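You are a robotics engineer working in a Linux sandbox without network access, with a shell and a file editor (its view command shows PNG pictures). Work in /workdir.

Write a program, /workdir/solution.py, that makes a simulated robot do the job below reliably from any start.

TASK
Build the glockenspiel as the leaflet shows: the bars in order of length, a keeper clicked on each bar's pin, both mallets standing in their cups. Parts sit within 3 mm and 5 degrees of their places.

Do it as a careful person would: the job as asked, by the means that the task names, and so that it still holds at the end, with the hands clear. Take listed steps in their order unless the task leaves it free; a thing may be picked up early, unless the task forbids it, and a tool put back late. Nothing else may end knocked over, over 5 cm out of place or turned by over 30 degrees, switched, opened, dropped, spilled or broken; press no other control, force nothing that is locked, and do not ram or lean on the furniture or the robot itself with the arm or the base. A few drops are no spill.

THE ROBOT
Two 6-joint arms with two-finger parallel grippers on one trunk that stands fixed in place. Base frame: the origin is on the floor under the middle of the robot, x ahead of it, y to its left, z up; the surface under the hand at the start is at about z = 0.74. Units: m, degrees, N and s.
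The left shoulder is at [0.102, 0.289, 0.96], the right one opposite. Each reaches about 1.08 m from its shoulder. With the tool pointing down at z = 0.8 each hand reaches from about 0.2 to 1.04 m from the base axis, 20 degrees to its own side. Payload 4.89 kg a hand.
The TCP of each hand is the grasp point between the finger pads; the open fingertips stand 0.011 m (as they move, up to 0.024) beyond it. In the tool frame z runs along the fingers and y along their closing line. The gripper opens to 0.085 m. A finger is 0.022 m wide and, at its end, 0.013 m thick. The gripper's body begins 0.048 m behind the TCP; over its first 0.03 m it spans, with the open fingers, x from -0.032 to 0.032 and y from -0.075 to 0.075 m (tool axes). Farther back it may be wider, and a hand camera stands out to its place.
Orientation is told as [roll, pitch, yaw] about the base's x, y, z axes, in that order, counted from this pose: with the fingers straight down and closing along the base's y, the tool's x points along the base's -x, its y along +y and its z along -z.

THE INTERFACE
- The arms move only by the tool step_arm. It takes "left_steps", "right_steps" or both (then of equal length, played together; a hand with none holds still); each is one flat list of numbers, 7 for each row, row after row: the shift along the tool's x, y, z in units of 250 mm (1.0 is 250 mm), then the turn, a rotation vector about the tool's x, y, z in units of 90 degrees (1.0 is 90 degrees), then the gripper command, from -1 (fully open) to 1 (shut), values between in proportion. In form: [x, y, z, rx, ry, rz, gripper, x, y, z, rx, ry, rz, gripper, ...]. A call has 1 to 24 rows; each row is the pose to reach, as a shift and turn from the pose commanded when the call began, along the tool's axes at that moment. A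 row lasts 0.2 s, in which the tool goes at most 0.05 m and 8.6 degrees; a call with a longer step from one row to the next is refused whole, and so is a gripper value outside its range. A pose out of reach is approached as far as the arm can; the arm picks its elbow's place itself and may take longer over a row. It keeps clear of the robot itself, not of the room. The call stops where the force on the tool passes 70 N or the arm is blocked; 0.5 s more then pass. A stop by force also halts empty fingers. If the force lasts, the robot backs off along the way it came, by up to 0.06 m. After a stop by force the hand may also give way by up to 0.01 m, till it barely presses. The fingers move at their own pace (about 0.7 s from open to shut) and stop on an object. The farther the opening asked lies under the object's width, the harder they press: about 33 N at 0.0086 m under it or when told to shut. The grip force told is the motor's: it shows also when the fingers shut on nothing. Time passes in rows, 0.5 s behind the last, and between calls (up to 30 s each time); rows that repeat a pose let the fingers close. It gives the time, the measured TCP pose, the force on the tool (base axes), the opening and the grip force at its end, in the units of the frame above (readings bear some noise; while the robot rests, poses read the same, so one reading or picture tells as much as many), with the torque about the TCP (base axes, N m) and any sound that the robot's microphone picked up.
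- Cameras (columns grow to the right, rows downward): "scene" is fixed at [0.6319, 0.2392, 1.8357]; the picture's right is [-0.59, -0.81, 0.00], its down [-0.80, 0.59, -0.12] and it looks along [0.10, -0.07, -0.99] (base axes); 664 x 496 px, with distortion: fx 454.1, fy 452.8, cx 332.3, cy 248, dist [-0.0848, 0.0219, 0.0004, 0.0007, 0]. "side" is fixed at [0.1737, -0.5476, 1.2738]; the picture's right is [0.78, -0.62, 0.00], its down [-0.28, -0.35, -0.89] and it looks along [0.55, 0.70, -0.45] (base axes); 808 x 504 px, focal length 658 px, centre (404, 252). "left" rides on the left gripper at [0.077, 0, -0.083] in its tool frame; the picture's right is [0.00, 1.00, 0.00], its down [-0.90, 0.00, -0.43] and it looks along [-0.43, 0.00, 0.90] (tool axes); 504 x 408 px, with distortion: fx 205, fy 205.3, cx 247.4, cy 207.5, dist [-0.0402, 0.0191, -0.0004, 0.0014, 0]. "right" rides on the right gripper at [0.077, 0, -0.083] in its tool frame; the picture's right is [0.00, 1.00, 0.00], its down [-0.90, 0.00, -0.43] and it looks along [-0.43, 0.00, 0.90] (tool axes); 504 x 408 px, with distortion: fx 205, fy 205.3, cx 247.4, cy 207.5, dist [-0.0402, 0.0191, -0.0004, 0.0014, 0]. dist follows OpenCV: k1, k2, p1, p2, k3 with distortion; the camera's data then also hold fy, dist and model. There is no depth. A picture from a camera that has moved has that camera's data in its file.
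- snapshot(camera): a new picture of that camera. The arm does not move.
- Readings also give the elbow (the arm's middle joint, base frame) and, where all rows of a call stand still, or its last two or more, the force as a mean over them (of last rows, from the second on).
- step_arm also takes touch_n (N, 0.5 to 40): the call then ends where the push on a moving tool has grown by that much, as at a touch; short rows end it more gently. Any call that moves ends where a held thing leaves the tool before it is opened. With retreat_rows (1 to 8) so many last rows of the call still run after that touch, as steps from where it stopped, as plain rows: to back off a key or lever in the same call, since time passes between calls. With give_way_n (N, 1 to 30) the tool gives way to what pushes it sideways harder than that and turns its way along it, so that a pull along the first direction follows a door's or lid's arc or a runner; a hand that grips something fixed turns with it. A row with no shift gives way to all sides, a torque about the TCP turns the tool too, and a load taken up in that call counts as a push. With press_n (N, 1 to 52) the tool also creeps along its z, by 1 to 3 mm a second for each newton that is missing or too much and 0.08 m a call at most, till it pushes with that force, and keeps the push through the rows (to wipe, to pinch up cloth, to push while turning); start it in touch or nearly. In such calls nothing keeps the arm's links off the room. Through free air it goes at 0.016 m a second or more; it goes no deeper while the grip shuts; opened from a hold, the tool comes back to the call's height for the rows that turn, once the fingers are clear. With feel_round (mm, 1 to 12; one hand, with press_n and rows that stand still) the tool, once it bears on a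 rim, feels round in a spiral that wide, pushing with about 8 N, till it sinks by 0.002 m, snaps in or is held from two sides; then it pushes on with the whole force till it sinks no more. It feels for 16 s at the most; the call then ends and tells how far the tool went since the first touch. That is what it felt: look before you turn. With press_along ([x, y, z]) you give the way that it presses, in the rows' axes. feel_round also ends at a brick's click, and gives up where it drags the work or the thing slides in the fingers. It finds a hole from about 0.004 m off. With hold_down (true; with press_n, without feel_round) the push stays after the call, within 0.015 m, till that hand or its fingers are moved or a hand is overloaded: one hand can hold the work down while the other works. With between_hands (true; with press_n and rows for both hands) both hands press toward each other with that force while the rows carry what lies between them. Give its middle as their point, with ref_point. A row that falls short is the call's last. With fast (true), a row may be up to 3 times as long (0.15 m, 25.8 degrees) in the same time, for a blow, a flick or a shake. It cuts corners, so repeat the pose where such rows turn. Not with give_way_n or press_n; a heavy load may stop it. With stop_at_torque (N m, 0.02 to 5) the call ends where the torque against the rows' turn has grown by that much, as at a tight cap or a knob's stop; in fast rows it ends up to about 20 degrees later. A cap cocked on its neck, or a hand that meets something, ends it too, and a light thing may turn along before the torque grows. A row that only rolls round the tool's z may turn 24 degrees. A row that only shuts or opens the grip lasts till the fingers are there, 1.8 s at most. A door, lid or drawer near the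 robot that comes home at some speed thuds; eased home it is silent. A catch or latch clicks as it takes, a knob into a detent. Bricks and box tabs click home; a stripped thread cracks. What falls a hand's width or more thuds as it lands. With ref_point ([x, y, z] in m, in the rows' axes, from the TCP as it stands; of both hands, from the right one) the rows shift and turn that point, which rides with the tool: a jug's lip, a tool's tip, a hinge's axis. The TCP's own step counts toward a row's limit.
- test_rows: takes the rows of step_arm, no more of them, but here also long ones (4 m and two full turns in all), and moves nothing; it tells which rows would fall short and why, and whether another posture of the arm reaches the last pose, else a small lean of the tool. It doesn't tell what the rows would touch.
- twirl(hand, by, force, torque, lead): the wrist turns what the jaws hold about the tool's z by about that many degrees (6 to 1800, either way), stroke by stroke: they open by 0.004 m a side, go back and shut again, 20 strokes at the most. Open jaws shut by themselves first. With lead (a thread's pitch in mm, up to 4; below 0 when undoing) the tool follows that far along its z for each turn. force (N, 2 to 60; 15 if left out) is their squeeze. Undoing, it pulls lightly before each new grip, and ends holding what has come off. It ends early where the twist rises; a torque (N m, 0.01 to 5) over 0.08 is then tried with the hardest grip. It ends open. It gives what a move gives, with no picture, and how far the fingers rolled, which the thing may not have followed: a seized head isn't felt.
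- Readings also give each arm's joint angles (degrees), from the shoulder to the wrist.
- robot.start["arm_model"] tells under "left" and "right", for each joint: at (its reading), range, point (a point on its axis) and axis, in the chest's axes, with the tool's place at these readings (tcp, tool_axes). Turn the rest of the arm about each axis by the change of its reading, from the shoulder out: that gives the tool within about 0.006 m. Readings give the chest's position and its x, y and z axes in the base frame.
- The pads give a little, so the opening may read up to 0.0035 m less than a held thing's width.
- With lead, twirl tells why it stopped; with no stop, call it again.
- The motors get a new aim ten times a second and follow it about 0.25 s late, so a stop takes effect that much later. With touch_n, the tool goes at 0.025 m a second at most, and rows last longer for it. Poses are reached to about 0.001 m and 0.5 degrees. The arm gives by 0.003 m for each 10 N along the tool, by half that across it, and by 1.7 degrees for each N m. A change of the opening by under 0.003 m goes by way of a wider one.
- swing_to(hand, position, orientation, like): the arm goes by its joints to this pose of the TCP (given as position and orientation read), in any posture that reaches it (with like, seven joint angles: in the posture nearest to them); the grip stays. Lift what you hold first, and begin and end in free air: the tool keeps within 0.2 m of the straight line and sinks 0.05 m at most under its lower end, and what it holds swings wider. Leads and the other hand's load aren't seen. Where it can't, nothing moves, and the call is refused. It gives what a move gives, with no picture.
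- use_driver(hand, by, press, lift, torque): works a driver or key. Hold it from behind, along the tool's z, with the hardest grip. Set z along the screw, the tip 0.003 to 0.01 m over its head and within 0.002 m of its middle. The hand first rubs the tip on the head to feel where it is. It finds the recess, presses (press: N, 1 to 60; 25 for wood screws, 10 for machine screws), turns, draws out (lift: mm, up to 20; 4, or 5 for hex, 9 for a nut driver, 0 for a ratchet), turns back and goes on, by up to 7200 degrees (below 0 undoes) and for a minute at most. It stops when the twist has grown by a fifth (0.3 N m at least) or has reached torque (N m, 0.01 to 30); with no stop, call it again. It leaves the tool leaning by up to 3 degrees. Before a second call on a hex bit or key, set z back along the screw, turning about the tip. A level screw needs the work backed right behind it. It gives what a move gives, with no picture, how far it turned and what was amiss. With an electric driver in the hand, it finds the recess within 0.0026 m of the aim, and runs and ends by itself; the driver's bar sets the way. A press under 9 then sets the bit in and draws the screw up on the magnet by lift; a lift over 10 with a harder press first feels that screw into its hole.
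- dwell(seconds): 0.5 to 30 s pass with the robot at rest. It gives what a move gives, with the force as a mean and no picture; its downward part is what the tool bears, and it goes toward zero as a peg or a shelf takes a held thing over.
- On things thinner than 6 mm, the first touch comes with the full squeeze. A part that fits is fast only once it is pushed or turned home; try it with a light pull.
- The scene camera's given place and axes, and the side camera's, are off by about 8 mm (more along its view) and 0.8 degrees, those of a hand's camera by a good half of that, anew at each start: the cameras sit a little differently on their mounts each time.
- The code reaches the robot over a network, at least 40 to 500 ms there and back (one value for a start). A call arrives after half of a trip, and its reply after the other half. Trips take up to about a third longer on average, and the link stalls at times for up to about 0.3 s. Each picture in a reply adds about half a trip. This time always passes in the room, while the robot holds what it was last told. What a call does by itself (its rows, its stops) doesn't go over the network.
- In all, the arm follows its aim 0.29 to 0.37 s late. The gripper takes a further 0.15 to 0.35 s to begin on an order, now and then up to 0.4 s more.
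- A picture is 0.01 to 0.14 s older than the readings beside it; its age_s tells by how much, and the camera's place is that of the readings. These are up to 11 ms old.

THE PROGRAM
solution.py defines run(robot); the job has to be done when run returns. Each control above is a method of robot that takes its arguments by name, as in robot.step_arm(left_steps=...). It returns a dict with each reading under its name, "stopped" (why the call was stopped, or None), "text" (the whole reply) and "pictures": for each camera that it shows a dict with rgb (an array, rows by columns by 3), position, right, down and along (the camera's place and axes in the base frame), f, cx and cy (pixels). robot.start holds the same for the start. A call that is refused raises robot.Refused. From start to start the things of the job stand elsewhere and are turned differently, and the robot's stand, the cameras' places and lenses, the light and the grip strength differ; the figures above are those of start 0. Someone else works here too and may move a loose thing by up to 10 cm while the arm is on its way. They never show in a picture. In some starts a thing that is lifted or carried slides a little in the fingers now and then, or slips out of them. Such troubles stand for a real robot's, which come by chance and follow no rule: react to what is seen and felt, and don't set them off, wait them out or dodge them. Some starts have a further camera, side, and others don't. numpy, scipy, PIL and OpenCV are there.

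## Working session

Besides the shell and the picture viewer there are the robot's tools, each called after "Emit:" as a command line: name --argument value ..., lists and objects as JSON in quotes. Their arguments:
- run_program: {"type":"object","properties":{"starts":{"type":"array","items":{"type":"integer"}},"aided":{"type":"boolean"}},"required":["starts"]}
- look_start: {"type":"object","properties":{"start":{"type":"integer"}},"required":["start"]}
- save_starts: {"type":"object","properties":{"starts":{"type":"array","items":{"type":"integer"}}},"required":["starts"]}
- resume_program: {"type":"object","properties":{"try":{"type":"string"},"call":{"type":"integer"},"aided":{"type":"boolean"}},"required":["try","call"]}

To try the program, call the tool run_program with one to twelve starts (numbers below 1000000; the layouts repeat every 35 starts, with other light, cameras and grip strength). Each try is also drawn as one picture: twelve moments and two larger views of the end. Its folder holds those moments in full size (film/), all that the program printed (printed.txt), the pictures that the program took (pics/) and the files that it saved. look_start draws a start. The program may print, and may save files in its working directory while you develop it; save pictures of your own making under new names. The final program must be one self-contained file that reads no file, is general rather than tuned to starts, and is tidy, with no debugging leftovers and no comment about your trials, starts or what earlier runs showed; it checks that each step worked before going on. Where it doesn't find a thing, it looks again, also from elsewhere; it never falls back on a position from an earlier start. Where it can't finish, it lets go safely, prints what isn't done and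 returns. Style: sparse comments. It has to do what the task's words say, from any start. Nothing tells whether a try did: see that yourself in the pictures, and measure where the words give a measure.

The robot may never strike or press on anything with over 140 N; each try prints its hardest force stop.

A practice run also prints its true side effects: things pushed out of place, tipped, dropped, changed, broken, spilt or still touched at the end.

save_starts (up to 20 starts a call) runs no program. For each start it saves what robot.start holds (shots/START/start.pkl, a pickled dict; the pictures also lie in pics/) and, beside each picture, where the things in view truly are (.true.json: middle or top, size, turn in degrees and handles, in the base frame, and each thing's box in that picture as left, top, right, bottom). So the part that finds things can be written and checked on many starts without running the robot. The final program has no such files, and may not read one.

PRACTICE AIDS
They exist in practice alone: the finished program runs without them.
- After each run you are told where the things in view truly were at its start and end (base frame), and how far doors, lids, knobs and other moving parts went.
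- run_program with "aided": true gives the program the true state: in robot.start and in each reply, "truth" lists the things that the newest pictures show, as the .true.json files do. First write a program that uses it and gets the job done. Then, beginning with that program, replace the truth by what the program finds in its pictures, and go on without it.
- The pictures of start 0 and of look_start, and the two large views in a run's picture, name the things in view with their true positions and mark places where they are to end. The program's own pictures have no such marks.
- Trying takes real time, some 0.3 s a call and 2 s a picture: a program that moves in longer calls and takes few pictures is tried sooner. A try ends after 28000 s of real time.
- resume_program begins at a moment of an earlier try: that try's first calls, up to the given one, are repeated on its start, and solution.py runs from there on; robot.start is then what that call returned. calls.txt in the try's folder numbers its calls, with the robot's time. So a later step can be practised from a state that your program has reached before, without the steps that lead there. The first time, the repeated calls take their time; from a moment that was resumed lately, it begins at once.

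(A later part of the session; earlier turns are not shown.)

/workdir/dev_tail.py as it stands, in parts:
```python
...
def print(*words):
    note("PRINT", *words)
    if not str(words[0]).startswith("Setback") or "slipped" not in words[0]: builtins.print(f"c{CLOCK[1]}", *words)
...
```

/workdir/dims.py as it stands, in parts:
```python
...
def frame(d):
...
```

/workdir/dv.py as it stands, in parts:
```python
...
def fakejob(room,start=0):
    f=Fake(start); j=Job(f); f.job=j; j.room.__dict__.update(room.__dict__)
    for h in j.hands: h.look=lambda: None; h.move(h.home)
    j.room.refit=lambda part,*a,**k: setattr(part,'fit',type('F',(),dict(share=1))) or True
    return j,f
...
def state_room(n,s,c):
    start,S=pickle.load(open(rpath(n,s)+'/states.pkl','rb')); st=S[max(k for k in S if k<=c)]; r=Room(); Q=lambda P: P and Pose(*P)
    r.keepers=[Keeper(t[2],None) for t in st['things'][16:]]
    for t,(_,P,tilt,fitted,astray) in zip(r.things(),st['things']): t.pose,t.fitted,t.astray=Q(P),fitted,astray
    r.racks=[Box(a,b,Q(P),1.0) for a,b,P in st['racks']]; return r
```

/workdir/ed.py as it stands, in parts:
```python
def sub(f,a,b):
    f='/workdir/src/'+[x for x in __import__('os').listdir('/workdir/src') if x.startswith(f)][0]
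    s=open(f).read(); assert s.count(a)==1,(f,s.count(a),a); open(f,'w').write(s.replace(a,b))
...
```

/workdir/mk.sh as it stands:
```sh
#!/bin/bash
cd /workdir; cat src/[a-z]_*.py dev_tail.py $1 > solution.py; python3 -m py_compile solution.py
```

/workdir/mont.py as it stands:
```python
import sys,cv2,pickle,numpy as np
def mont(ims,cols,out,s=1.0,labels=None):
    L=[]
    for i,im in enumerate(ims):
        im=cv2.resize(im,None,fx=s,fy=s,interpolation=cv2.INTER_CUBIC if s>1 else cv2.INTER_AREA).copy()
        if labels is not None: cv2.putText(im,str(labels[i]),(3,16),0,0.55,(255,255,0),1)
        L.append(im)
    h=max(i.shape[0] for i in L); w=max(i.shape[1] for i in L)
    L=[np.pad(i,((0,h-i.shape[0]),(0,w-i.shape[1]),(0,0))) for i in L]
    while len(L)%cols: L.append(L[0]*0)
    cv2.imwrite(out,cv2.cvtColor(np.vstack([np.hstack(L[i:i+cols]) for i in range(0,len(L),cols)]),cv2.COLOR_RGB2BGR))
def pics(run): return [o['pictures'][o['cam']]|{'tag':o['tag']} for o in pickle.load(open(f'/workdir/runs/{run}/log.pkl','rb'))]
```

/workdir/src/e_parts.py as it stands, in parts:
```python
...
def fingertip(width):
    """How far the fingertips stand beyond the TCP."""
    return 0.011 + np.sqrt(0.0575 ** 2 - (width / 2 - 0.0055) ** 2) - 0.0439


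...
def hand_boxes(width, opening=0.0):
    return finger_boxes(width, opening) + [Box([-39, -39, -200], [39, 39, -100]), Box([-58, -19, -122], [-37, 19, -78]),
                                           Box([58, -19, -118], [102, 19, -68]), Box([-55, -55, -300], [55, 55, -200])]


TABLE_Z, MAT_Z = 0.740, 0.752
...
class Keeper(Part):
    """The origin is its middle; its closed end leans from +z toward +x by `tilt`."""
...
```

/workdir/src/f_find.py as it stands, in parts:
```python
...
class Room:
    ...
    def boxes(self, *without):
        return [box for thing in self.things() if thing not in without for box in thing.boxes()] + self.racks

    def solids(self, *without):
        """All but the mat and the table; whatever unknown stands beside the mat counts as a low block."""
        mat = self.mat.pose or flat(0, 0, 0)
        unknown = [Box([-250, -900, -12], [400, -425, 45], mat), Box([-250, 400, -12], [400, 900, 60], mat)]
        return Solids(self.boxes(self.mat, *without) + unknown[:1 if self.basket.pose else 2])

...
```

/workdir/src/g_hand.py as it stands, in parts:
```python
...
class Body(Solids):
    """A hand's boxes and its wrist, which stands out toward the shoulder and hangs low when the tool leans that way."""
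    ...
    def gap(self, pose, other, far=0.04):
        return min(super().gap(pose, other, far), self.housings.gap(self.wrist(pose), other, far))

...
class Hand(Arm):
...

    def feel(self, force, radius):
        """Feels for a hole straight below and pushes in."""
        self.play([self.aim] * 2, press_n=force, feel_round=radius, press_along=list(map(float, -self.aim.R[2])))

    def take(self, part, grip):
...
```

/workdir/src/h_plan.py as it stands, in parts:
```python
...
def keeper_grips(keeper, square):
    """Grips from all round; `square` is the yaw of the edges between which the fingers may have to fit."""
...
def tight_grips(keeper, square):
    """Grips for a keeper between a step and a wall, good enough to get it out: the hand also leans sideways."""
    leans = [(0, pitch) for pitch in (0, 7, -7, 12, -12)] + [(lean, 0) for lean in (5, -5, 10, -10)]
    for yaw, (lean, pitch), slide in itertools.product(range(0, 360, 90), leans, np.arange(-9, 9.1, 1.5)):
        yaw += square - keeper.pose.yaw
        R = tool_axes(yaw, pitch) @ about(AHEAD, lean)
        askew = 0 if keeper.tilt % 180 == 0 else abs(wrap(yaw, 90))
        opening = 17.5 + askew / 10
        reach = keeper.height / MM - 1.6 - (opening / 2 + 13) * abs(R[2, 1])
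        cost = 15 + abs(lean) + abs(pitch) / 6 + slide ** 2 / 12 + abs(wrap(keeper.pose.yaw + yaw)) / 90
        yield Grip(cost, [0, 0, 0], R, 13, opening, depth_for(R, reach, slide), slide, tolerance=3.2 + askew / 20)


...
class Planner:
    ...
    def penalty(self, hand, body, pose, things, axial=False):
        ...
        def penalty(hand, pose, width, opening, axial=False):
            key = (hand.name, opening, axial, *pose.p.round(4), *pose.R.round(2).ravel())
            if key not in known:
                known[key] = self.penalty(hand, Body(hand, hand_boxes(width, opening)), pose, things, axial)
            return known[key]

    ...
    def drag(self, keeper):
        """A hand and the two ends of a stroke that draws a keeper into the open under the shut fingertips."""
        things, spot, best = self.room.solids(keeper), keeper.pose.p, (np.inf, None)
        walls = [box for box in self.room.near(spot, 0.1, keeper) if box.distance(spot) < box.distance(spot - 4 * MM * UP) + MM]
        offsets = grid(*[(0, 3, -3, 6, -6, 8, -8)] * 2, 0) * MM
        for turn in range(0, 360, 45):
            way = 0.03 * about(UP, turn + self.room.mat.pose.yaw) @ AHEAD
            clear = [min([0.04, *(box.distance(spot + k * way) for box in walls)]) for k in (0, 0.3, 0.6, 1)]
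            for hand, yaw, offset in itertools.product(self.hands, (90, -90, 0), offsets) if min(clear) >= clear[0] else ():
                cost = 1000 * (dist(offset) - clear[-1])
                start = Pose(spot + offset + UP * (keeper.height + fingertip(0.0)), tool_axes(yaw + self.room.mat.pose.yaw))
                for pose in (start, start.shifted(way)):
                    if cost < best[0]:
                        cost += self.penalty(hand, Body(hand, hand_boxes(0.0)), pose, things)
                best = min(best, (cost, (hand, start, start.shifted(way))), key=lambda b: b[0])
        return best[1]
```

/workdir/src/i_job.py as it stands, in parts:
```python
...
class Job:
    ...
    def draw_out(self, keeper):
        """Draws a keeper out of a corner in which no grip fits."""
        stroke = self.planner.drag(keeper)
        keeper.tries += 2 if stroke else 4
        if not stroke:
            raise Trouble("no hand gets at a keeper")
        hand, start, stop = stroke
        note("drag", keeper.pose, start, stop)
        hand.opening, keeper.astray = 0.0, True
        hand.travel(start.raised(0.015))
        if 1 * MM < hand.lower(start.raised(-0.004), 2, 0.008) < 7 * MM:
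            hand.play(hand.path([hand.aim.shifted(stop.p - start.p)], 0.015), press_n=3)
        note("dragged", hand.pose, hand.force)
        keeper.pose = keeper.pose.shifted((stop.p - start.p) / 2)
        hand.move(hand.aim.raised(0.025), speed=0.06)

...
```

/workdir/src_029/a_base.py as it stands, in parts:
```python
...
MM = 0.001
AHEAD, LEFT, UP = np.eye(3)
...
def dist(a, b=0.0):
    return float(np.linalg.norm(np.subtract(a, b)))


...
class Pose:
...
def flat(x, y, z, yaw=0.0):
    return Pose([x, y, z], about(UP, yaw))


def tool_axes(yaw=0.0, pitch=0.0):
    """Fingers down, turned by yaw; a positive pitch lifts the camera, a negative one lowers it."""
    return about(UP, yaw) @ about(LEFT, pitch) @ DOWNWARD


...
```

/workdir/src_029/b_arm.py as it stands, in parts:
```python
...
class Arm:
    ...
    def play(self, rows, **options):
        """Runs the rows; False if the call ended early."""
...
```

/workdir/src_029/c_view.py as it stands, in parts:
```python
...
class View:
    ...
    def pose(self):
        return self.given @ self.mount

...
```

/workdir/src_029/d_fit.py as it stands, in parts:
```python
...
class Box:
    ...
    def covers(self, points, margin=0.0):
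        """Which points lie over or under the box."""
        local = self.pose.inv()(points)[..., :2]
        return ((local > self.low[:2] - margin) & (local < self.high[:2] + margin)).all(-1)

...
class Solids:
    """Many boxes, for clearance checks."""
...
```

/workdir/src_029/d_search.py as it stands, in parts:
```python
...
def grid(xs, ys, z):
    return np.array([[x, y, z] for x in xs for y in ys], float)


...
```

```bash
cd /workdir && cat > t25.py <<'EOF'
from dv import *
import multiprocessing as mp
r=state_room(31,33,429); j,f=fakejob(r,33); r=j.room; r.keepers[:]=[k for k in r.keepers if k.fitted]
F=r.frame.pose; M=r.mat.pose; print(M,F,r.leaflet.pose,r.basket.pose)
def job(a):
    x,y,tilt,yaw=a; k=Keeper(tilt,None)
    z=MAT_Z if r.mat.boxes()[0].covers(np.array([x,y,0])) else TABLE_Z
    k.pose=flat(x,y,z+k.height,yaw)
    if Solids(k.boxes()).gap(Pose(UP*MM),Solids(r.boxes()))<0: return '#'
    G=sorted([*keeper_grips(k,M.yaw),*tight_grips(k,M.yaw)],key=lambda g:g.cost); th=r.solids(); B={}
    for g in G:
      for h in j.hands[::-1]:
        if (h.name,g.opening) not in B: B[h.name,g.opening]=Body(h,hand_boxes(g.width,g.opening))
        if j.planner.penalty(h,B[h.name,g.opening],k.pose@g.tool,th,g.axial)<99: return 'a' if g.axial else '.' if g.cost<10 else 'o' if g.cost<15 else 't' if g.cost<28 else 'T'
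    return 'd' if j.planner.drag(k) else 'X'
with mp.Pool(2) as P:
    for y in (-330,-200,-75,50,200,330):
        row=[M([x*MM,y*MM,0])[:2] for x in (170,181.7,185,190,200,215,235,260)]
        print(y,*[''.join(P.map(job,[(*p,tilt,yaw) for p in row])) for tilt,yaw in ((0,0),(90,90),(90,0),(90,45))],flush=True)
EOF
time python3 t25.py
```

```text
<[790.9 143.5 752. ] [-0.  0.  0.]> <[706.6 338.4 752.6] [-0.3  0.   0. ]> <[1052.6  170.4  740. ] [2.8 0.  0. ]> <[840.9 693.4 740. ] [0.1 0.  0. ]>
-330 .......o ........ ........ .#tt..oo
-200 .X...oot .X....ot .X....ot .#Ttoooo
-75 .X...ooX .X....oX .X....oX .#Ttooo#
50 .......# .......# .......# .#tt..o#
200 .......# .......# .......# .#tt..o#
330 .XX..... .ddo..oo .ddo..oo .#dt...o
real	2m8.272s
user	3m41.046s
sys	0m0.183s
```

```bash
cd /workdir && cat ed.py && cp -r src src_031 && python3 - <<'EOF'
from ed import *
sub('h','leans = [(0, pitch) for pitch in (0, 7, -7, 12, -12)]','leans = [(0, pitch) for pitch in (0, 7, -7, 12, -12, -17, -22)]')
sub('h','np.arange(-9, 9.1, 1.5)):','np.arange(-10.5, 10.6, 1.5)):')
sub('h','''            for hand, yaw, offset in itertools.product(self.hands, (90, -90, 0), offsets) if min(clear) >= clear[0] else ():
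                cost = 1000 * (dist(offset) - clear[-1])
                start = Pose(spot + offset + UP * (keeper.height + fingertip(0.0)), tool_axes(yaw + self.room.mat.pose.yaw))
''','''            for hand, (yaw, pitch, offset) in itertools.product(self.hands, touches) if min(clear) >= clear[0] else ():
                cost, R = 1000 * (dist(offset) - clear[-1]) - pitch / 2, tool_axes(yaw + self.room.mat.pose.yaw, pitch)
                start = Pose(spot + offset + UP * keeper.height - R @ [11 * MM * (pitch < 0), 0, fingertip(0.0)], R)
''')
sub('h','''        offsets = grid(*[(0, 3, -3, 6, -6, 8, -8)] * 2, 0) * MM
''','''        touches = [*itertools.product((90, -90, 0), [0], grid(*[(0, 3, -3, 6, -6, 8, -8)] * 2, 0) * MM), (0, -25, np.zeros(3))]
''')
sub('i','''0.015), press_n=3)''','''0.015), press_n=3, press_along=hand.down())''')
sub('g','''        self.play([self.aim] * 2, press_n=force, feel_round=radius, press_along=list(map(float, -self.aim.R[2])))
''','''        self.play([self.aim] * 2, press_n=force, feel_round=radius, press_along=self.down())
''')
sub('g','''    def feel(self, force, radius):''','''    def down(self):
        return list(map(float, -self.aim.R[2]))

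    def feel(self, force, radius):''')
EOF
time python3 t25.py
```

```text
def sub(f,a,b):
    f='/workdir/src/'+[x for x in __import__('os').listdir('/workdir/src') if x.startswith(f)][0]
    s=open(f).read(); assert s.count(a)==1,(f,s.count(a),a); open(f,'w').write(s.replace(a,b))
def cut(f,a,b,new):
    """replace from a up to (not including) b"""
    f='/workdir/src/'+[x for x in __import__('os').listdir('/workdir/src') if x.startswith(f)][0]
    s=open(f).read(); assert s.count(a)==1,(f,s.count(a),a); i=s.index(a); j=s.index(b,i+1) if b else len(s); open(f,'w').write(s[:i]+new+s[j:])
<[790.9 143.5 752. ] [-0.  0.  0.]> <[706.6 338.4 752.6] [-0.3  0.   0. ]> <[1052.6  170.4  740. ] [2.8 0.  0. ]> <[840.9 693.4 740. ] [0.1 0.  0. ]>
-330 .......o ........ ........ .#tt..oo
-200 .t...oot .t....ot .t....ot .#ttoooo
-75 .t...ooX .t....oX .t....oX .#ttooo#
50 .......# .......# .......# .#tt..o#
200 .......# .......# .......# .#tt..o#
330 .XX..... .ddo..oo .ddo..oo .#dt...o
real	2m20.782s
user	3m53.597s
sys	0m0.191s
```

```bash
cd /workdir && ./mk.sh && python3 -c "import ast;ast.parse(open('solution.py').read())" && cat dev_tail.py && cat sm.py
```

```text
# ---- development only
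import pickle, traceback, builtins
np.set_printoptions(suppress=True, precision=2, linewidth=200)
Pose.__repr__ = lambda P: f"<{(P.p*1e3).round(1)} {Rotation.from_matrix(P.R if P.R[2,2]>0 else P.R@DOWNWARD).as_euler('ZYX',degrees=True).round(1)}{'' if P.R[2,2]>0 else 'v'}>"
LOG, LINES, CLOCK, STATES, JOB = [], [], [0, 0], {}, []
def _fmt(w):
    if isinstance(w, (float, np.floating)): return f"{w:.4g}"
    if isinstance(w, (list, tuple)): return "[" + " ".join(map(_fmt, w)) + "]"
    return str(w)
_P = lambda P: P and (P.p.tolist(), P.R.tolist())
def _state(j):
    r = j.room
    return dict(things=[(t.name, _P(t.pose), getattr(t, "tilt", None), bool(t.fitted), bool(t.astray)) for t in r.things()],
        racks=[(b.low.tolist(), b.high.tolist(), _P(b.pose)) for b in r.racks], pinned=[k and r.keepers.index(k) for k in j.pinned],
        hands=[(_P(h.mount), [float(g) for g in h.grey], h.bias.tolist(), float(h.opening)) for h in j.hands])
def note(*words):
    LINES.append(f"c{CLOCK[1]} t{CLOCK[0]:.0f} v{len(LOG)} " + " ".join(map(_fmt, words)))
    if not any(h.load for h in JOB[0].hands): STATES[CLOCK[1]] = _state(JOB[0])
def print(*words):
    note("PRINT", *words)
    if not str(words[0]).startswith("Setback") or "slipped" not in words[0]: builtins.print(f"c{CLOCK[1]}", *words)
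class Spy:
    def __init__(self, robot): self.robot, self.start = robot, robot.start
    def __getattr__(self, name):
        def call(**k):
            r = getattr(self.robot, name)(**k); CLOCK[1] += 1; CLOCK[0] = r.get("t", CLOCK[0]); self.last = r
            if r.get("stopped") and "touch_n" not in k and "press_n" not in k: LINES.append(f"c{CLOCK[1]} STOP " + r["stopped"][:90])
            for l in r["text"].splitlines():
                if l.startswith("heard"): LINES.append(f"c{CLOCK[1]} " + l)
            return r
        return call
_look, _init = Hand.look, Job.__init__
def look(self):
    v = _look(self); r = self.robot.last; p = dict(r["pictures"][self.name])
    p["rgb"] = cv2.imencode(".png", np.asarray(p["rgb"], np.uint8))[1]
    LOG.append(dict(cam=self.name, picture=p, tool=(self.pose.p, self.pose.R, self.width), mount=(self.mount.p, self.mount.R), grey=self.grey, truth=r.get("truth"),
                    room=[(t.name, t.pose and (t.pose.p, t.pose.R), getattr(t, "tilt", None), t.fitted) for t in self.room.things()],
                    hold=self.load and (self.load.name, self.hold.p, self.hold.R), call=CLOCK[1]))
    return v
def init(self, robot): _init(self, robot); JOB.append(self)
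Hand.look, Job.__init__ = look, init
def restore(j, s):
    r = j.room; Q = lambda P: P and Pose(*P)
    r.keepers = [Keeper(t[2], None) for t in s["things"][16:]]
    for t, (_, P, tilt, fitted, astray) in zip(r.things(), s["things"]): t.pose, t.fitted, t.astray = Q(P), fitted, astray
    r.racks = [Box(a, b, Q(P), 1.0) for a, b, P in s["racks"]]
    j.pinned[:] = [None if k is None else r.keepers[k] for k in s["pinned"]]
    for h, (M, grey, bias, opening) in zip(j.hands, s["hands"]):
        h.mount, h.grey, h.bias, h.opening = Q(M), grey, np.array(bias), opening
        h.pose = h.aim = h.pose.shifted(h.bias)
RESUME = None
_run = run
def run(robot):
    spy = Spy(robot)
    if RESUME:
        spy.start = {**RESUME["start"], **robot.start}; CLOCK[1] = RESUME["call"]
        Job.survey = lambda j: restore(j, RESUME["state"])
    try: _run(spy)
    except Exception: builtins.print(traceback.format_exc()[-900:])
    pickle.dump(LOG, open("log.pkl", "wb")); open("notes.txt", "w").write("\n".join(LINES) + "\n")
    start = {k: spy.start[k] for k in ("arm_model", "chest position", "chest axes")}
    pickle.dump((start, STATES), open("states.pkl", "wb"))
"""sm.py run [start]: anomalies of a run"""
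import sys,glob,re
n=int(sys.argv[1])
for d in sorted(glob.glob(f'runs/{n:03d}_start{sys.argv[2] if len(sys.argv)>2 else "*"}')):
    print('=====',d)
    try: L=open(d+'/notes.txt').read().splitlines()
    except Exception: print('no notes'); continue
    step=''
    for l in L:
        w=l.split(); k=w[3] if len(w)>3 and w[1][0]=='t' else w[1]
        if k=='state': step=''.join(w[4:]); continue
        num=lambda i: float(w[i].strip('[]'))
        show=k in('PRINT','STOP','found','felt','survey','stage','lay','shove','pivoted','heard:','odd') and 'heard: snap' not in l
        if k=='lowered' and w[4]=='again': show=True
        if k=='frame' and num(4)<0.5: show=True
        if k=='held' and w[4]=='True': show=True
        if k=='keeper' and (w[4]=='False' or num(-1)<0.7): show=True
        if k=='confirm' and float(re.search(r' (0\.\d+|0|1) ',l[20:]).group(1))<0.62: show=True
        if k=='mallet' and (num(5)<0.6 or num(6)>0.8): show=True
        if show: print(step[:4]+step[-3:],l[:170])
```

Emit:
run_program --starts '[33,70,71,72,73,76,77,78,79,86,87,97]' --aided true

```text
start 33: the program ran to its end; ended at 2123 s after 998 calls; force stops 0; side effects: none; picture: runs/032_start33/film.png
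truly, at the start (base frame, m): glockenspiel frame middle [0.705, 0.321, 0.772], turned -90.0 degrees; red felt rail middle [0.83, 0.325, 0.767], turned -90.0 degrees; green felt rail middle [0.883, 0.325, 0.762], turned -90.0 degrees; red note bar middle [0.71, -0.029, 0.764], turned -90.0 degrees; orange note bar middle [0.71, 0.085, 0.764], turned -90.0 degrees; yellow note bar middle [0.71, -0.086, 0.764], turned -90.0 degrees; green note bar middle [0.71, 0.028, 0.764], turned -90.0 degrees; teal note bar middle [0.888, 0.028, 0.764], turned -90.0 degrees; blue note bar middle [0.888, -0.086, 0.764], turned -90.0 degrees; purple note bar middle [0.888, 0.085, 0.764], turned -90.0 degrees; white note bar middle [0.888, -0.029, 0.764], turned -90.0 degrees; mallet middle [0.791, -0.147, 0.767], turned -90.0 degrees; mallet middle [0.791, -0.197, 0.767], turned -90.0 degrees; bar keeper middle [0.85, 0.513, 0.758], turned 61.0 degrees; bar keeper middle [0.987, 0.31, 0.746], turned -179.0 degrees; bar keeper middle [1.003, 0.5, 0.746], turned 12.0 degrees
truly, at the end (base frame, m): glockenspiel frame middle [0.703, 0.32, 0.772], turned -91.0 degrees; red felt rail middle [0.743, 0.338, 0.797], turned -95.0 degrees; green felt rail middle [0.664, 0.34, 0.792], turned -88.0 degrees; red note bar middle [0.705, 0.455, 0.799], turned -91.0 degrees; orange note bar middle [0.705, 0.422, 0.799], turned -90.0 degrees; yellow note bar middle [0.705, 0.389, 0.799], turned -91.0 degrees; green note bar middle [0.704, 0.355, 0.799], turned -91.0 degrees; teal note bar middle [0.703, 0.323, 0.799], turned -91.0 degrees; blue note bar middle [0.703, 0.29, 0.799], turned -90.0 degrees; purple note bar middle [0.703, 0.256, 0.799], turned -91.0 degrees; white note bar middle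 [0.702, 0.224, 0.799], turned -91.0 degrees; mallet middle [0.67, 0.159, 0.862], turned -40.0 degrees; mallet middle [0.888, 0.129, 0.757], turned 101.0 degrees; bar keeper middle [0.742, 0.322, 0.81], turned -111.0 degrees; bar keeper middle [0.745, 0.355, 0.81], turned -89.0 degrees; bar keeper middle [0.739, 0.289, 0.81], turned 40.0 degrees
c107 Setback: the fingers missed the orange bar.
c137 Setback: no hand gets at the orange bar.
c175 Setback: the fingers missed the orange bar.
c223 Setback: no hand gets at the orange bar.
c497 Setback: no hand gets at a keeper.
c517 Setback: no hand gets at a keeper.
c521 Setback: no hand gets at a keeper.
c525 Setback: no hand gets at a keeper.
c731 Setback: the mallet does not go on.
c738 Setback: the mallet does not go on.
c761 Setback: the fingers missed the mallet.
c778 Setback: the fingers missed the mallet.
c821 Setback: the fingers missed the mallet.
c838 Setback: the fingers missed the mallet.
c855 Setback: the fingers missed the mallet.
c915 Setback: the fingers missed the mallet.
c975 Setback: the fingers missed the mallet.
c998 Not done: stand mallet 1 in its cup.

start 70: the program ran to its end; ended at 938 s after 417 calls; force stops 0; side effects: none; picture: runs/032_start70/film.png
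truly, at the start (base frame, m): glockenspiel frame middle [0.655, 0.271, 0.772], turned -90.0 degrees; red felt rail middle [0.78, 0.275, 0.767], turned -90.0 degrees; green felt rail middle [0.833, 0.275, 0.762], turned -90.0 degrees; red note bar middle [0.66, -0.079, 0.764], turned -90.0 degrees; orange note bar middle [0.66, 0.035, 0.764], turned -90.0 degrees; yellow note bar middle [0.66, -0.136, 0.764], turned -90.0 degrees; green note bar middle [0.66, -0.022, 0.764], turned -90.0 degrees; teal note bar middle [0.838, -0.022, 0.764], turned -90.0 degrees; blue note bar middle [0.838, -0.136, 0.764], turned -90.0 degrees; purple note bar middle [0.838, 0.035, 0.764], turned -90.0 degrees; white note bar middle [0.838, -0.079, 0.764], turned -90.0 degrees; mallet middle [0.741, -0.197, 0.767], turned -90.0 degrees; mallet middle [0.741, -0.247, 0.767], turned -90.0 degrees; bar keeper middle [0.878, 0.217, 0.758], turned -83.0 degrees; bar keeper middle [0.951, 0.413, 0.746], turned -105.0 degrees; bar keeper middle [0.874, 0.13, 0.758], turned 109.0 degrees
truly, at the end (base frame, m): glockenspiel frame middle [0.655, 0.271, 0.772], turned -90.0 degrees; red felt rail middle [0.695, 0.289, 0.797], turned -94.0 degrees; green felt rail middle [0.615, 0.289, 0.792], turned -87.0 degrees; red note bar middle [0.655, 0.405, 0.799], turned -90.0 degrees; orange note bar middle [0.655, 0.371, 0.799], turned -90.0 degrees; yellow note bar middle [0.655, 0.339, 0.799], turned -90.0 degrees; green note bar middle [0.655, 0.306, 0.799], turned -90.0 degrees; teal note bar middle [0.655, 0.273, 0.799], turned -89.0 degrees; blue note bar middle [0.654, 0.239, 0.799], turned -89.0 degrees; purple note bar middle [0.655, 0.206, 0.799], turned -90.0 degrees; white note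 bar middle [0.654, 0.173, 0.799], turned -90.0 degrees; mallet middle [0.685, 0.108, 0.862], turned -64.0 degrees; mallet middle [0.625, 0.109, 0.862], turned -39.0 degrees; bar keeper middle [0.698, 0.338, 0.81], turned 7.0 degrees; bar keeper middle [0.692, 0.239, 0.81], turned -15.0 degrees; bar keeper middle [0.7, 0.371, 0.81], turned -165.0 degrees
c233 Setback: a keeper did not click.
c417 The glockenspiel is built.

start 71: the program ran to its end; ended at 764 s after 395 calls; force stops 0; side effects: none; picture: runs/032_start71/film.png
truly, at the start (base frame, m): glockenspiel frame middle [0.655, 0.171, 0.772], turned -90.0 degrees; red felt rail middle [0.78, 0.175, 0.767], turned -90.0 degrees; green felt rail middle [0.833, 0.175, 0.762], turned -90.0 degrees; red note bar middle [0.66, -0.179, 0.764], turned -90.0 degrees; orange note bar middle [0.66, -0.065, 0.764], turned -90.0 degrees; yellow note bar middle [0.66, -0.236, 0.764], turned -90.0 degrees; green note bar middle [0.66, -0.122, 0.764], turned -90.0 degrees; teal note bar middle [0.838, -0.122, 0.764], turned -90.0 degrees; blue note bar middle [0.838, -0.236, 0.764], turned -90.0 degrees; purple note bar middle [0.838, -0.065, 0.764], turned -90.0 degrees; white note bar middle [0.838, -0.179, 0.764], turned -90.0 degrees; mallet middle [0.741, -0.297, 0.767], turned -90.0 degrees; mallet middle [0.741, -0.347, 0.767], turned -90.0 degrees; bar keeper middle [0.904, 0.271, 0.758], turned -87.0 degrees; bar keeper middle [0.927, 0.063, 0.746], turned 88.0 degrees; bar keeper middle [0.744, 0.143, 0.758], turned 70.0 degrees
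truly, at the end (base frame, m): glockenspiel frame middle [0.655, 0.171, 0.772], turned -90.0 degrees; red felt rail middle [0.695, 0.189, 0.797], turned -93.0 degrees; green felt rail middle [0.615, 0.19, 0.792], turned -87.0 degrees; red note bar middle [0.656, 0.306, 0.799], turned -91.0 degrees; orange note bar middle [0.655, 0.272, 0.799], turned -90.0 degrees; yellow note bar middle [0.654, 0.24, 0.799], turned -91.0 degrees; green note bar middle [0.654, 0.206, 0.799], turned -90.0 degrees; teal note bar middle [0.655, 0.173, 0.799], turned -90.0 degrees; blue note bar middle [0.654, 0.141, 0.799], turned -91.0 degrees; purple note bar middle [0.655, 0.108, 0.799], turned -90.0 degrees; white note bar middle [0.654, 0.075, 0.799], turned -91.0 degrees; mallet middle [0.625, 0.008, 0.862], turned -40.0 degrees; mallet middle [0.684, 0.008, 0.862], turned -65.0 degrees; bar keeper middle [0.696, 0.205, 0.81], turned 4.0 degrees; bar keeper middle [0.698, 0.238, 0.81], turned 103.0 degrees; bar keeper middle [0.702, 0.304, 0.81], turned 160.0 degrees
c395 The glockenspiel is built.

start 72: the program ran to its end; ended at 647 s after 361 calls; force stops 0; side effects: none; picture: runs/032_start72/film.png
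truly, at the start (base frame, m): glockenspiel frame middle [0.655, 0.221, 0.772], turned -90.0 degrees; red felt rail middle [0.78, 0.225, 0.767], turned -90.0 degrees; green felt rail middle [0.833, 0.225, 0.762], turned -90.0 degrees; red note bar middle [0.66, -0.129, 0.764], turned -90.0 degrees; orange note bar middle [0.66, -0.015, 0.764], turned -90.0 degrees; yellow note bar middle [0.66, -0.186, 0.764], turned -90.0 degrees; green note bar middle [0.66, -0.072, 0.764], turned -90.0 degrees; teal note bar middle [0.838, -0.072, 0.764], turned -90.0 degrees; blue note bar middle [0.838, -0.186, 0.764], turned -90.0 degrees; purple note bar middle [0.838, -0.015, 0.764], turned -90.0 degrees; white note bar middle [0.838, -0.129, 0.764], turned -90.0 degrees; mallet middle [0.741, -0.247, 0.767], turned -90.0 degrees; mallet middle [0.741, -0.297, 0.767], turned -90.0 degrees; bar keeper middle [0.968, 0.375, 0.746], turned -179.0 degrees; bar keeper middle [0.867, 0.4, 0.758], turned -101.0 degrees; bar keeper middle [0.913, 0.161, 0.758], turned 129.0 degrees
truly, at the end (base frame, m): glockenspiel frame middle [0.655, 0.221, 0.772], turned -90.0 degrees; red felt rail middle [0.694, 0.239, 0.797], turned -93.0 degrees; green felt rail middle [0.615, 0.24, 0.792], turned -87.0 degrees; red note bar middle [0.656, 0.355, 0.799], turned -91.0 degrees; orange note bar middle [0.655, 0.321, 0.799], turned -90.0 degrees; yellow note bar middle [0.655, 0.288, 0.799], turned -90.0 degrees; green note bar middle [0.654, 0.257, 0.799], turned -91.0 degrees; teal note bar middle [0.655, 0.223, 0.799], turned -90.0 degrees; blue note bar middle [0.655, 0.19, 0.799], turned -90.0 degrees; purple note bar middle [0.655, 0.157, 0.799], turned -90.0 degrees; white note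 bar middle [0.654, 0.124, 0.799], turned -91.0 degrees; mallet middle [0.625, 0.059, 0.862], turned -65.0 degrees; mallet middle [0.685, 0.059, 0.862], turned -65.0 degrees; bar keeper middle [0.687, 0.124, 0.81], turned -45.0 degrees; bar keeper middle [0.689, 0.157, 0.81], turned -12.0 degrees; bar keeper middle [0.695, 0.256, 0.81], turned -144.0 degrees
c361 The glockenspiel is built.

start 73: the program ran to its end; ended at 659 s after 363 calls; force stops 0; side effects: none; picture: runs/032_start73/film.png
truly, at the start (base frame, m): glockenspiel frame middle [0.643, 0.322, 0.772], turned -90.0 degrees; red felt rail middle [0.768, 0.326, 0.767], turned -90.0 degrees; green felt rail middle [0.821, 0.326, 0.762], turned -90.0 degrees; red note bar middle [0.649, -0.028, 0.764], turned -90.0 degrees; orange note bar middle [0.649, 0.086, 0.764], turned -90.0 degrees; yellow note bar middle [0.649, -0.085, 0.764], turned -90.0 degrees; green note bar middle [0.649, 0.029, 0.764], turned -90.0 degrees; teal note bar middle [0.827, 0.029, 0.764], turned -90.0 degrees; blue note bar middle [0.827, -0.085, 0.764], turned -90.0 degrees; purple note bar middle [0.827, 0.086, 0.764], turned -90.0 degrees; white note bar middle [0.827, -0.028, 0.764], turned -90.0 degrees; mallet middle [0.731, -0.146, 0.767], turned -90.0 degrees; mallet middle [0.731, -0.196, 0.767], turned -90.0 degrees; bar keeper middle [0.881, 0.377, 0.758], turned 94.0 degrees; bar keeper middle [0.852, 0.123, 0.758], turned -68.0 degrees; bar keeper middle [0.937, 0.462, 0.746], turned -164.0 degrees
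truly, at the end (base frame, m): glockenspiel frame middle [0.643, 0.322, 0.772], turned -90.0 degrees; red felt rail middle [0.683, 0.341, 0.797], turned -93.0 degrees; green felt rail middle [0.603, 0.341, 0.792], turned -86.0 degrees; red note bar middle [0.643, 0.456, 0.799], turned -89.0 degrees; orange note bar middle [0.642, 0.424, 0.799], turned -89.0 degrees; yellow note bar middle [0.643, 0.391, 0.799], turned -90.0 degrees; green note bar middle [0.642, 0.357, 0.799], turned -89.0 degrees; teal note bar middle [0.642, 0.324, 0.799], turned -89.0 degrees; blue note bar middle [0.643, 0.291, 0.799], turned -89.0 degrees; purple note bar middle [0.642, 0.258, 0.799], turned -89.0 degrees; white note bar middle [0.643, 0.226, 0.799], turned -89.0 degrees; mallet middle [0.613, 0.16, 0.862], turned -62.0 degrees; mallet middle [0.673, 0.16, 0.862], turned -64.0 degrees; bar keeper middle [0.684, 0.358, 0.81], turned -175.0 degrees; bar keeper middle [0.687, 0.424, 0.81], turned 67.0 degrees; bar keeper middle [0.676, 0.226, 0.81], turned -75.0 degrees
c363 The glockenspiel is built.

start 76: the program ran to its end; ended at 678 s after 375 calls; force stops 0; side effects: none; picture: runs/032_start76/film.png
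truly, at the start (base frame, m): glockenspiel frame middle [0.705, 0.271, 0.772], turned -90.0 degrees; red felt rail middle [0.83, 0.275, 0.767], turned -90.0 degrees; green felt rail middle [0.883, 0.275, 0.762], turned -90.0 degrees; red note bar middle [0.71, -0.079, 0.764], turned -90.0 degrees; orange note bar middle [0.71, 0.035, 0.764], turned -90.0 degrees; yellow note bar middle [0.71, -0.136, 0.764], turned -90.0 degrees; green note bar middle [0.71, -0.022, 0.764], turned -90.0 degrees; teal note bar middle [0.888, -0.022, 0.764], turned -90.0 degrees; blue note bar middle [0.888, -0.136, 0.764], turned -90.0 degrees; purple note bar middle [0.888, 0.035, 0.764], turned -90.0 degrees; white note bar middle [0.888, -0.079, 0.764], turned -90.0 degrees; mallet middle [0.791, -0.197, 0.767], turned -90.0 degrees; mallet middle [0.791, -0.247, 0.767], turned -90.0 degrees; bar keeper middle [0.942, 0.111, 0.758], turned -169.0 degrees; bar keeper middle [0.853, 0.461, 0.758], turned 175.0 degrees; bar keeper middle [0.98, 0.381, 0.746], turned -143.0 degrees
truly, at the end (base frame, m): glockenspiel frame middle [0.705, 0.271, 0.772], turned -90.0 degrees; red felt rail middle [0.744, 0.289, 0.797], turned -93.0 degrees; green felt rail middle [0.665, 0.29, 0.792], turned -87.0 degrees; red note bar middle [0.705, 0.406, 0.799], turned -91.0 degrees; orange note bar middle [0.705, 0.373, 0.799], turned -91.0 degrees; yellow note bar middle [0.705, 0.339, 0.799], turned -90.0 degrees; green note bar middle [0.704, 0.305, 0.799], turned -91.0 degrees; teal note bar middle [0.705, 0.273, 0.799], turned -91.0 degrees; blue note bar middle [0.705, 0.241, 0.799], turned -91.0 degrees; purple note bar middle [0.705, 0.208, 0.799], turned -91.0 degrees; white note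 bar middle [0.704, 0.175, 0.799], turned -91.0 degrees; mallet middle [0.674, 0.109, 0.862], turned -40.0 degrees; mallet middle [0.735, 0.108, 0.862], turned -66.0 degrees; bar keeper middle [0.745, 0.306, 0.81], turned -79.0 degrees; bar keeper middle [0.739, 0.207, 0.81], turned -155.0 degrees; bar keeper middle [0.741, 0.24, 0.81], turned -53.0 degrees
c216 Setback: the fingers missed the keeper.
c375 The glockenspiel is built.

start 77: the program ran to its end; ended at 739 s after 362 calls; force stops 0; side effects: none; picture: runs/032_start77/film.png
truly, at the start (base frame, m): glockenspiel frame middle [0.705, 0.271, 0.772], turned -90.0 degrees; red felt rail middle [0.83, 0.275, 0.767], turned -90.0 degrees; green felt rail middle [0.883, 0.275, 0.762], turned -90.0 degrees; red note bar middle [0.71, -0.079, 0.764], turned -90.0 degrees; orange note bar middle [0.71, 0.035, 0.764], turned -90.0 degrees; yellow note bar middle [0.71, -0.136, 0.764], turned -90.0 degrees; green note bar middle [0.71, -0.022, 0.764], turned -90.0 degrees; teal note bar middle [0.888, -0.022, 0.764], turned -90.0 degrees; blue note bar middle [0.888, -0.136, 0.764], turned -90.0 degrees; purple note bar middle [0.888, 0.035, 0.764], turned -90.0 degrees; white note bar middle [0.888, -0.079, 0.764], turned -90.0 degrees; mallet middle [0.791, -0.197, 0.767], turned -90.0 degrees; mallet middle [0.791, -0.247, 0.767], turned -90.0 degrees; bar keeper middle [0.797, 0.312, 0.758], turned 83.0 degrees; bar keeper middle [0.978, 0.31, 0.746], turned 165.0 degrees; bar keeper middle [0.794, 0.164, 0.758], turned -40.0 degrees
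truly, at the end (base frame, m): glockenspiel frame middle [0.705, 0.271, 0.772], turned -90.0 degrees; red felt rail middle [0.745, 0.289, 0.797], turned -94.0 degrees; green felt rail middle [0.666, 0.29, 0.792], turned -87.0 degrees; red note bar middle [0.705, 0.405, 0.799], turned -91.0 degrees; orange note bar middle [0.705, 0.372, 0.799], turned -90.0 degrees; yellow note bar middle [0.705, 0.339, 0.799], turned -91.0 degrees; green note bar middle [0.706, 0.306, 0.799], turned -90.0 degrees; teal note bar middle [0.705, 0.273, 0.799], turned -90.0 degrees; blue note bar middle [0.705, 0.24, 0.799], turned -90.0 degrees; purple note bar middle [0.705, 0.207, 0.799], turned -91.0 degrees; white note bar middle [0.705, 0.174, 0.799], turned -91.0 degrees; mallet middle [0.675, 0.109, 0.862], turned -39.0 degrees; mallet middle [0.735, 0.108, 0.862], turned -65.0 degrees; bar keeper middle [0.748, 0.339, 0.81], turned 167.0 degrees; bar keeper middle [0.744, 0.273, 0.81], turned -106.0 degrees; bar keeper middle [0.753, 0.405, 0.81], turned 53.0 degrees
c362 The glockenspiel is built.

start 78: the program ran to its end; ended at 724 s after 367 calls; force stops 0; side effects: none; picture: runs/032_start78/film.png
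truly, at the start (base frame, m): glockenspiel frame middle [0.705, 0.271, 0.772], turned -90.0 degrees; red felt rail middle [0.812, 0.262, 0.767], turned -84.0 degrees; green felt rail middle [0.883, 0.275, 0.762], turned -90.0 degrees; red note bar middle [0.71, -0.079, 0.764], turned -90.0 degrees; orange note bar middle [0.71, 0.035, 0.764], turned -90.0 degrees; yellow note bar middle [0.71, -0.136, 0.764], turned -90.0 degrees; green note bar middle [0.71, -0.022, 0.764], turned -90.0 degrees; teal note bar middle [0.888, -0.022, 0.764], turned -90.0 degrees; blue note bar middle [0.888, -0.136, 0.764], turned -90.0 degrees; purple note bar middle [0.888, 0.035, 0.764], turned -90.0 degrees; white note bar middle [0.888, -0.079, 0.764], turned -90.0 degrees; mallet middle [0.791, -0.197, 0.767], turned -90.0 degrees; mallet middle [0.791, -0.247, 0.767], turned -90.0 degrees; bar keeper middle [0.98, 0.419, 0.746], turned 98.0 degrees; bar keeper middle [0.976, 0.061, 0.746], turned 129.0 degrees; bar keeper middle [1.038, 0.429, 0.746], turned -29.0 degrees
truly, at the end (base frame, m): glockenspiel frame middle [0.705, 0.271, 0.772], turned -90.0 degrees; red felt rail middle [0.745, 0.289, 0.797], turned -94.0 degrees; green felt rail middle [0.666, 0.29, 0.792], turned -87.0 degrees; red note bar middle [0.705, 0.405, 0.799], turned -91.0 degrees; orange note bar middle [0.707, 0.371, 0.799], turned -90.0 degrees; yellow note bar middle [0.705, 0.339, 0.799], turned -91.0 degrees; green note bar middle [0.705, 0.306, 0.799], turned -91.0 degrees; teal note bar middle [0.705, 0.272, 0.799], turned -91.0 degrees; blue note bar middle [0.705, 0.24, 0.799], turned -91.0 degrees; purple note bar middle [0.705, 0.207, 0.799], turned -90.0 degrees; white note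 bar middle [0.705, 0.174, 0.799], turned -91.0 degrees; mallet middle [0.734, 0.108, 0.862], turned -40.0 degrees; mallet middle [0.675, 0.109, 0.862], turned -64.0 degrees; bar keeper middle [0.744, 0.272, 0.81], turned -171.0 degrees; bar keeper middle [0.746, 0.305, 0.81], turned -91.0 degrees; bar keeper middle [0.748, 0.338, 0.81], turned -141.0 degrees
c367 The glockenspiel is built.

start 79: the program ran to its end; ended at 763 s after 382 calls; force stops 0; side effects: none; picture: runs/032_start79/film.png
truly, at the start (base frame, m): glockenspiel frame middle [0.653, 0.269, 0.772], turned -90.0 degrees; red felt rail middle [0.778, 0.273, 0.767], turned -90.0 degrees; green felt rail middle [0.831, 0.274, 0.762], turned -90.0 degrees; red note bar middle [0.659, -0.081, 0.764], turned -90.0 degrees; orange note bar middle [0.658, 0.033, 0.764], turned -90.0 degrees; yellow note bar middle [0.659, -0.138, 0.764], turned -90.0 degrees; green note bar middle [0.658, -0.024, 0.764], turned -90.0 degrees; teal note bar middle [0.836, -0.023, 0.764], turned -90.0 degrees; blue note bar middle [0.837, -0.137, 0.764], turned -90.0 degrees; purple note bar middle [0.836, 0.034, 0.764], turned -90.0 degrees; white note bar middle [0.837, -0.08, 0.764], turned -90.0 degrees; mallet middle [0.74, -0.199, 0.767], turned -90.0 degrees; mallet middle [0.74, -0.249, 0.767], turned -90.0 degrees; bar keeper middle [0.964, 0.368, 0.746], turned 10.0 degrees; bar keeper middle [0.875, 0.464, 0.758], turned -42.0 degrees; bar keeper middle [0.941, 0.198, 0.746], turned -99.0 degrees
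truly, at the end (base frame, m): glockenspiel frame middle [0.653, 0.269, 0.772], turned -90.0 degrees; red felt rail middle [0.692, 0.288, 0.797], turned -93.0 degrees; green felt rail middle [0.612, 0.289, 0.792], turned -86.0 degrees; red note bar middle [0.653, 0.404, 0.799], turned -90.0 degrees; orange note bar middle [0.654, 0.37, 0.799], turned -90.0 degrees; yellow note bar middle [0.652, 0.338, 0.799], turned -90.0 degrees; green note bar middle [0.654, 0.305, 0.799], turned -90.0 degrees; teal note bar middle [0.653, 0.272, 0.799], turned -91.0 degrees; blue note bar middle [0.653, 0.239, 0.799], turned -91.0 degrees; purple note bar middle [0.653, 0.205, 0.799], turned -91.0 degrees; white note bar middle [0.652, 0.173, 0.799], turned -91.0 degrees; mallet middle [0.683, 0.107, 0.862], turned -66.0 degrees; mallet middle [0.623, 0.107, 0.862], turned -38.0 degrees; bar keeper middle [0.691, 0.271, 0.81], turned 84.0 degrees; bar keeper middle [0.688, 0.205, 0.81], turned 123.0 degrees; bar keeper middle [0.693, 0.304, 0.81], turned -10.0 degrees
c382 The glockenspiel is built.

start 86: the program ran to its end; ended at 744 s after 406 calls; force stops 0; side effects: none; picture: runs/032_start86/film.png
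truly, at the start (base frame, m): glockenspiel frame middle [0.668, 0.192, 0.772], turned -88.0 degrees; red felt rail middle [0.78, 0.175, 0.767], turned -90.0 degrees; green felt rail middle [0.833, 0.175, 0.762], turned -90.0 degrees; red note bar middle [0.66, -0.179, 0.764], turned -90.0 degrees; orange note bar middle [0.66, -0.065, 0.764], turned -90.0 degrees; yellow note bar middle [0.66, -0.236, 0.764], turned -90.0 degrees; green note bar middle [0.66, -0.122, 0.764], turned -90.0 degrees; teal note bar middle [0.838, -0.122, 0.764], turned -90.0 degrees; blue note bar middle [0.838, -0.236, 0.764], turned -90.0 degrees; purple note bar middle [0.838, -0.065, 0.764], turned -90.0 degrees; white note bar middle [0.838, -0.179, 0.764], turned -90.0 degrees; mallet middle [0.741, -0.297, 0.767], turned -90.0 degrees; mallet middle [0.741, -0.347, 0.767], turned -90.0 degrees; bar keeper middle [0.875, 0.118, 0.758], turned 175.0 degrees; bar keeper middle [0.78, 0.355, 0.758], turned 140.0 degrees; bar keeper middle [0.927, 0.35, 0.746], turned -89.0 degrees
truly, at the end (base frame, m): glockenspiel frame middle [0.668, 0.192, 0.772], turned -88.0 degrees; red felt rail middle [0.706, 0.212, 0.797], turned -91.0 degrees; green felt rail middle [0.627, 0.21, 0.792], turned -84.0 degrees; red note bar middle [0.662, 0.326, 0.799], turned -89.0 degrees; orange note bar middle [0.663, 0.293, 0.799], turned -88.0 degrees; yellow note bar middle [0.665, 0.26, 0.799], turned -89.0 degrees; green note bar middle [0.666, 0.227, 0.799], turned -88.0 degrees; teal note bar middle [0.667, 0.194, 0.799], turned -88.0 degrees; blue note bar middle [0.668, 0.161, 0.799], turned -88.0 degrees; purple note bar middle [0.67, 0.128, 0.799], turned -88.0 degrees; white note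 bar middle [0.67, 0.095, 0.799], turned -88.0 degrees; mallet middle [0.704, 0.031, 0.862], turned -64.0 degrees; mallet middle [0.645, 0.029, 0.862], turned -38.0 degrees; bar keeper middle [0.708, 0.327, 0.81], turned -96.0 degrees; bar keeper middle [0.706, 0.195, 0.81], turned -174.0 degrees; bar keeper middle [0.704, 0.096, 0.81], turned -169.0 degrees
c53 Setback: the green rail is not where it was.
c406 The glockenspiel is built.

start 87: the program ran to its end; ended at 2097 s after 922 calls; force stops 0; side effects: none; picture: runs/032_start87/film.png
truly, at the start (base frame, m): glockenspiel frame middle [0.655, 0.171, 0.772], turned -90.0 degrees; red felt rail middle [0.78, 0.175, 0.767], turned -90.0 degrees; green felt rail middle [0.829, 0.195, 0.762], turned -96.0 degrees; red note bar middle [0.66, -0.179, 0.764], turned -90.0 degrees; orange note bar middle [0.66, -0.065, 0.764], turned -90.0 degrees; yellow note bar middle [0.66, -0.236, 0.764], turned -90.0 degrees; green note bar middle [0.66, -0.122, 0.764], turned -90.0 degrees; teal note bar middle [0.838, -0.122, 0.764], turned -90.0 degrees; blue note bar middle [0.838, -0.236, 0.764], turned -90.0 degrees; purple note bar middle [0.838, -0.065, 0.764], turned -90.0 degrees; white note bar middle [0.838, -0.179, 0.764], turned -90.0 degrees; mallet middle [0.741, -0.297, 0.767], turned -90.0 degrees; mallet middle [0.741, -0.347, 0.767], turned -90.0 degrees; bar keeper middle [0.938, 0.376, 0.746], turned 36.0 degrees; bar keeper middle [0.922, 0.231, 0.746], turned -158.0 degrees; bar keeper middle [0.743, 0.058, 0.758], turned -29.0 degrees
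truly, at the end (base frame, m): glockenspiel frame middle [0.655, 0.171, 0.772], turned -90.0 degrees; red felt rail middle [0.695, 0.189, 0.797], turned -94.0 degrees; green felt rail middle [0.615, 0.19, 0.792], turned -87.0 degrees; red note bar middle [0.657, 0.305, 0.799], turned -91.0 degrees; orange note bar middle [0.655, 0.271, 0.799], turned -90.0 degrees; yellow note bar middle [0.655, 0.239, 0.799], turned -91.0 degrees; green note bar middle [0.656, 0.207, 0.799], turned -90.0 degrees; teal note bar middle [0.655, 0.174, 0.799], turned -90.0 degrees; blue note bar middle [0.655, 0.14, 0.799], turned -91.0 degrees; purple note bar middle [0.654, 0.108, 0.799], turned -90.0 degrees; white note bar middle [0.656, 0.074, 0.799], turned -91.0 degrees; mallet middle [0.685, 0.008, 0.862], turned -65.0 degrees; mallet middle [0.625, 0.009, 0.862], turned -65.0 degrees; bar keeper middle [0.69, 0.107, 0.81], turned 51.0 degrees; bar keeper middle [0.694, 0.173, 0.81], turned -69.0 degrees; bar keeper middle [0.701, 0.272, 0.81], turned 61.0 degrees
c308 Setback: no hand gets at a keeper.
c313 Setback: no hand gets at a keeper.
c336 Setback: no hand gets at a keeper.
c433 Setback: no hand gets at a keeper.
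c492 Setback: no hand gets at a keeper.
c574 Setback: no hand gets at a keeper.
c601 Setback: no hand gets at a keeper.
c646 Setback: no hand gets at a keeper.
c733 Setback: no hand gets at a keeper.
c800 Setback: no hand gets at a keeper.
c845 Setback: no hand gets at a keeper.
c882 Setback: no hand gets at a keeper.
c922 Not done: click a keeper on the white bar.

start 97: the program ran to its end; ended at 746 s after 393 calls; force stops 0; side effects: none; picture: runs/032_start97/film.png
truly, at the start (base frame, m): glockenspiel frame middle [0.655, 0.271, 0.772], turned -90.0 degrees; red felt rail middle [0.78, 0.275, 0.767], turned -90.0 degrees; green felt rail middle [0.833, 0.275, 0.762], turned -90.0 degrees; red note bar middle [0.66, -0.079, 0.764], turned -90.0 degrees; orange note bar middle [0.66, 0.035, 0.764], turned -90.0 degrees; yellow note bar middle [0.66, -0.136, 0.764], turned -90.0 degrees; green note bar middle [0.66, -0.022, 0.764], turned -90.0 degrees; teal note bar middle [0.838, -0.022, 0.764], turned -90.0 degrees; blue note bar middle [0.838, -0.136, 0.764], turned -90.0 degrees; purple note bar middle [0.838, 0.035, 0.764], turned -90.0 degrees; white note bar middle [0.838, -0.079, 0.764], turned -90.0 degrees; mallet middle [0.741, -0.197, 0.767], turned -90.0 degrees; mallet middle [0.741, -0.247, 0.767], turned -90.0 degrees; bar keeper middle [0.959, 0.344, 0.748], turned -95.0 degrees; bar keeper middle [0.748, 0.273, 0.758], turned -167.0 degrees; bar keeper middle [0.752, 0.445, 0.758], turned 84.0 degrees
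truly, at the end (base frame, m): glockenspiel frame middle [0.655, 0.271, 0.772], turned -90.0 degrees; red felt rail middle [0.696, 0.289, 0.797], turned -93.0 degrees; green felt rail middle [0.615, 0.289, 0.792], turned -87.0 degrees; red note bar middle [0.656, 0.404, 0.799], turned -91.0 degrees; orange note bar middle [0.656, 0.372, 0.799], turned -91.0 degrees; yellow note bar middle [0.655, 0.339, 0.799], turned -90.0 degrees; green note bar middle [0.655, 0.306, 0.799], turned -90.0 degrees; teal note bar middle [0.655, 0.273, 0.799], turned -90.0 degrees; blue note bar middle [0.655, 0.24, 0.799], turned -91.0 degrees; purple note bar middle [0.656, 0.207, 0.799], turned -91.0 degrees; white note bar middle [0.656, 0.173, 0.799], turned -90.0 degrees; mallet middle [0.625, 0.108, 0.862], turned -40.0 degrees; mallet middle [0.685, 0.109, 0.862], turned -65.0 degrees; bar keeper middle [0.693, 0.24, 0.81], turned 79.0 degrees; bar keeper middle [0.701, 0.372, 0.81], turned -77.0 degrees; bar keeper middle [0.691, 0.207, 0.81], turned 144.0 degrees
c393 The glockenspiel is built.
```

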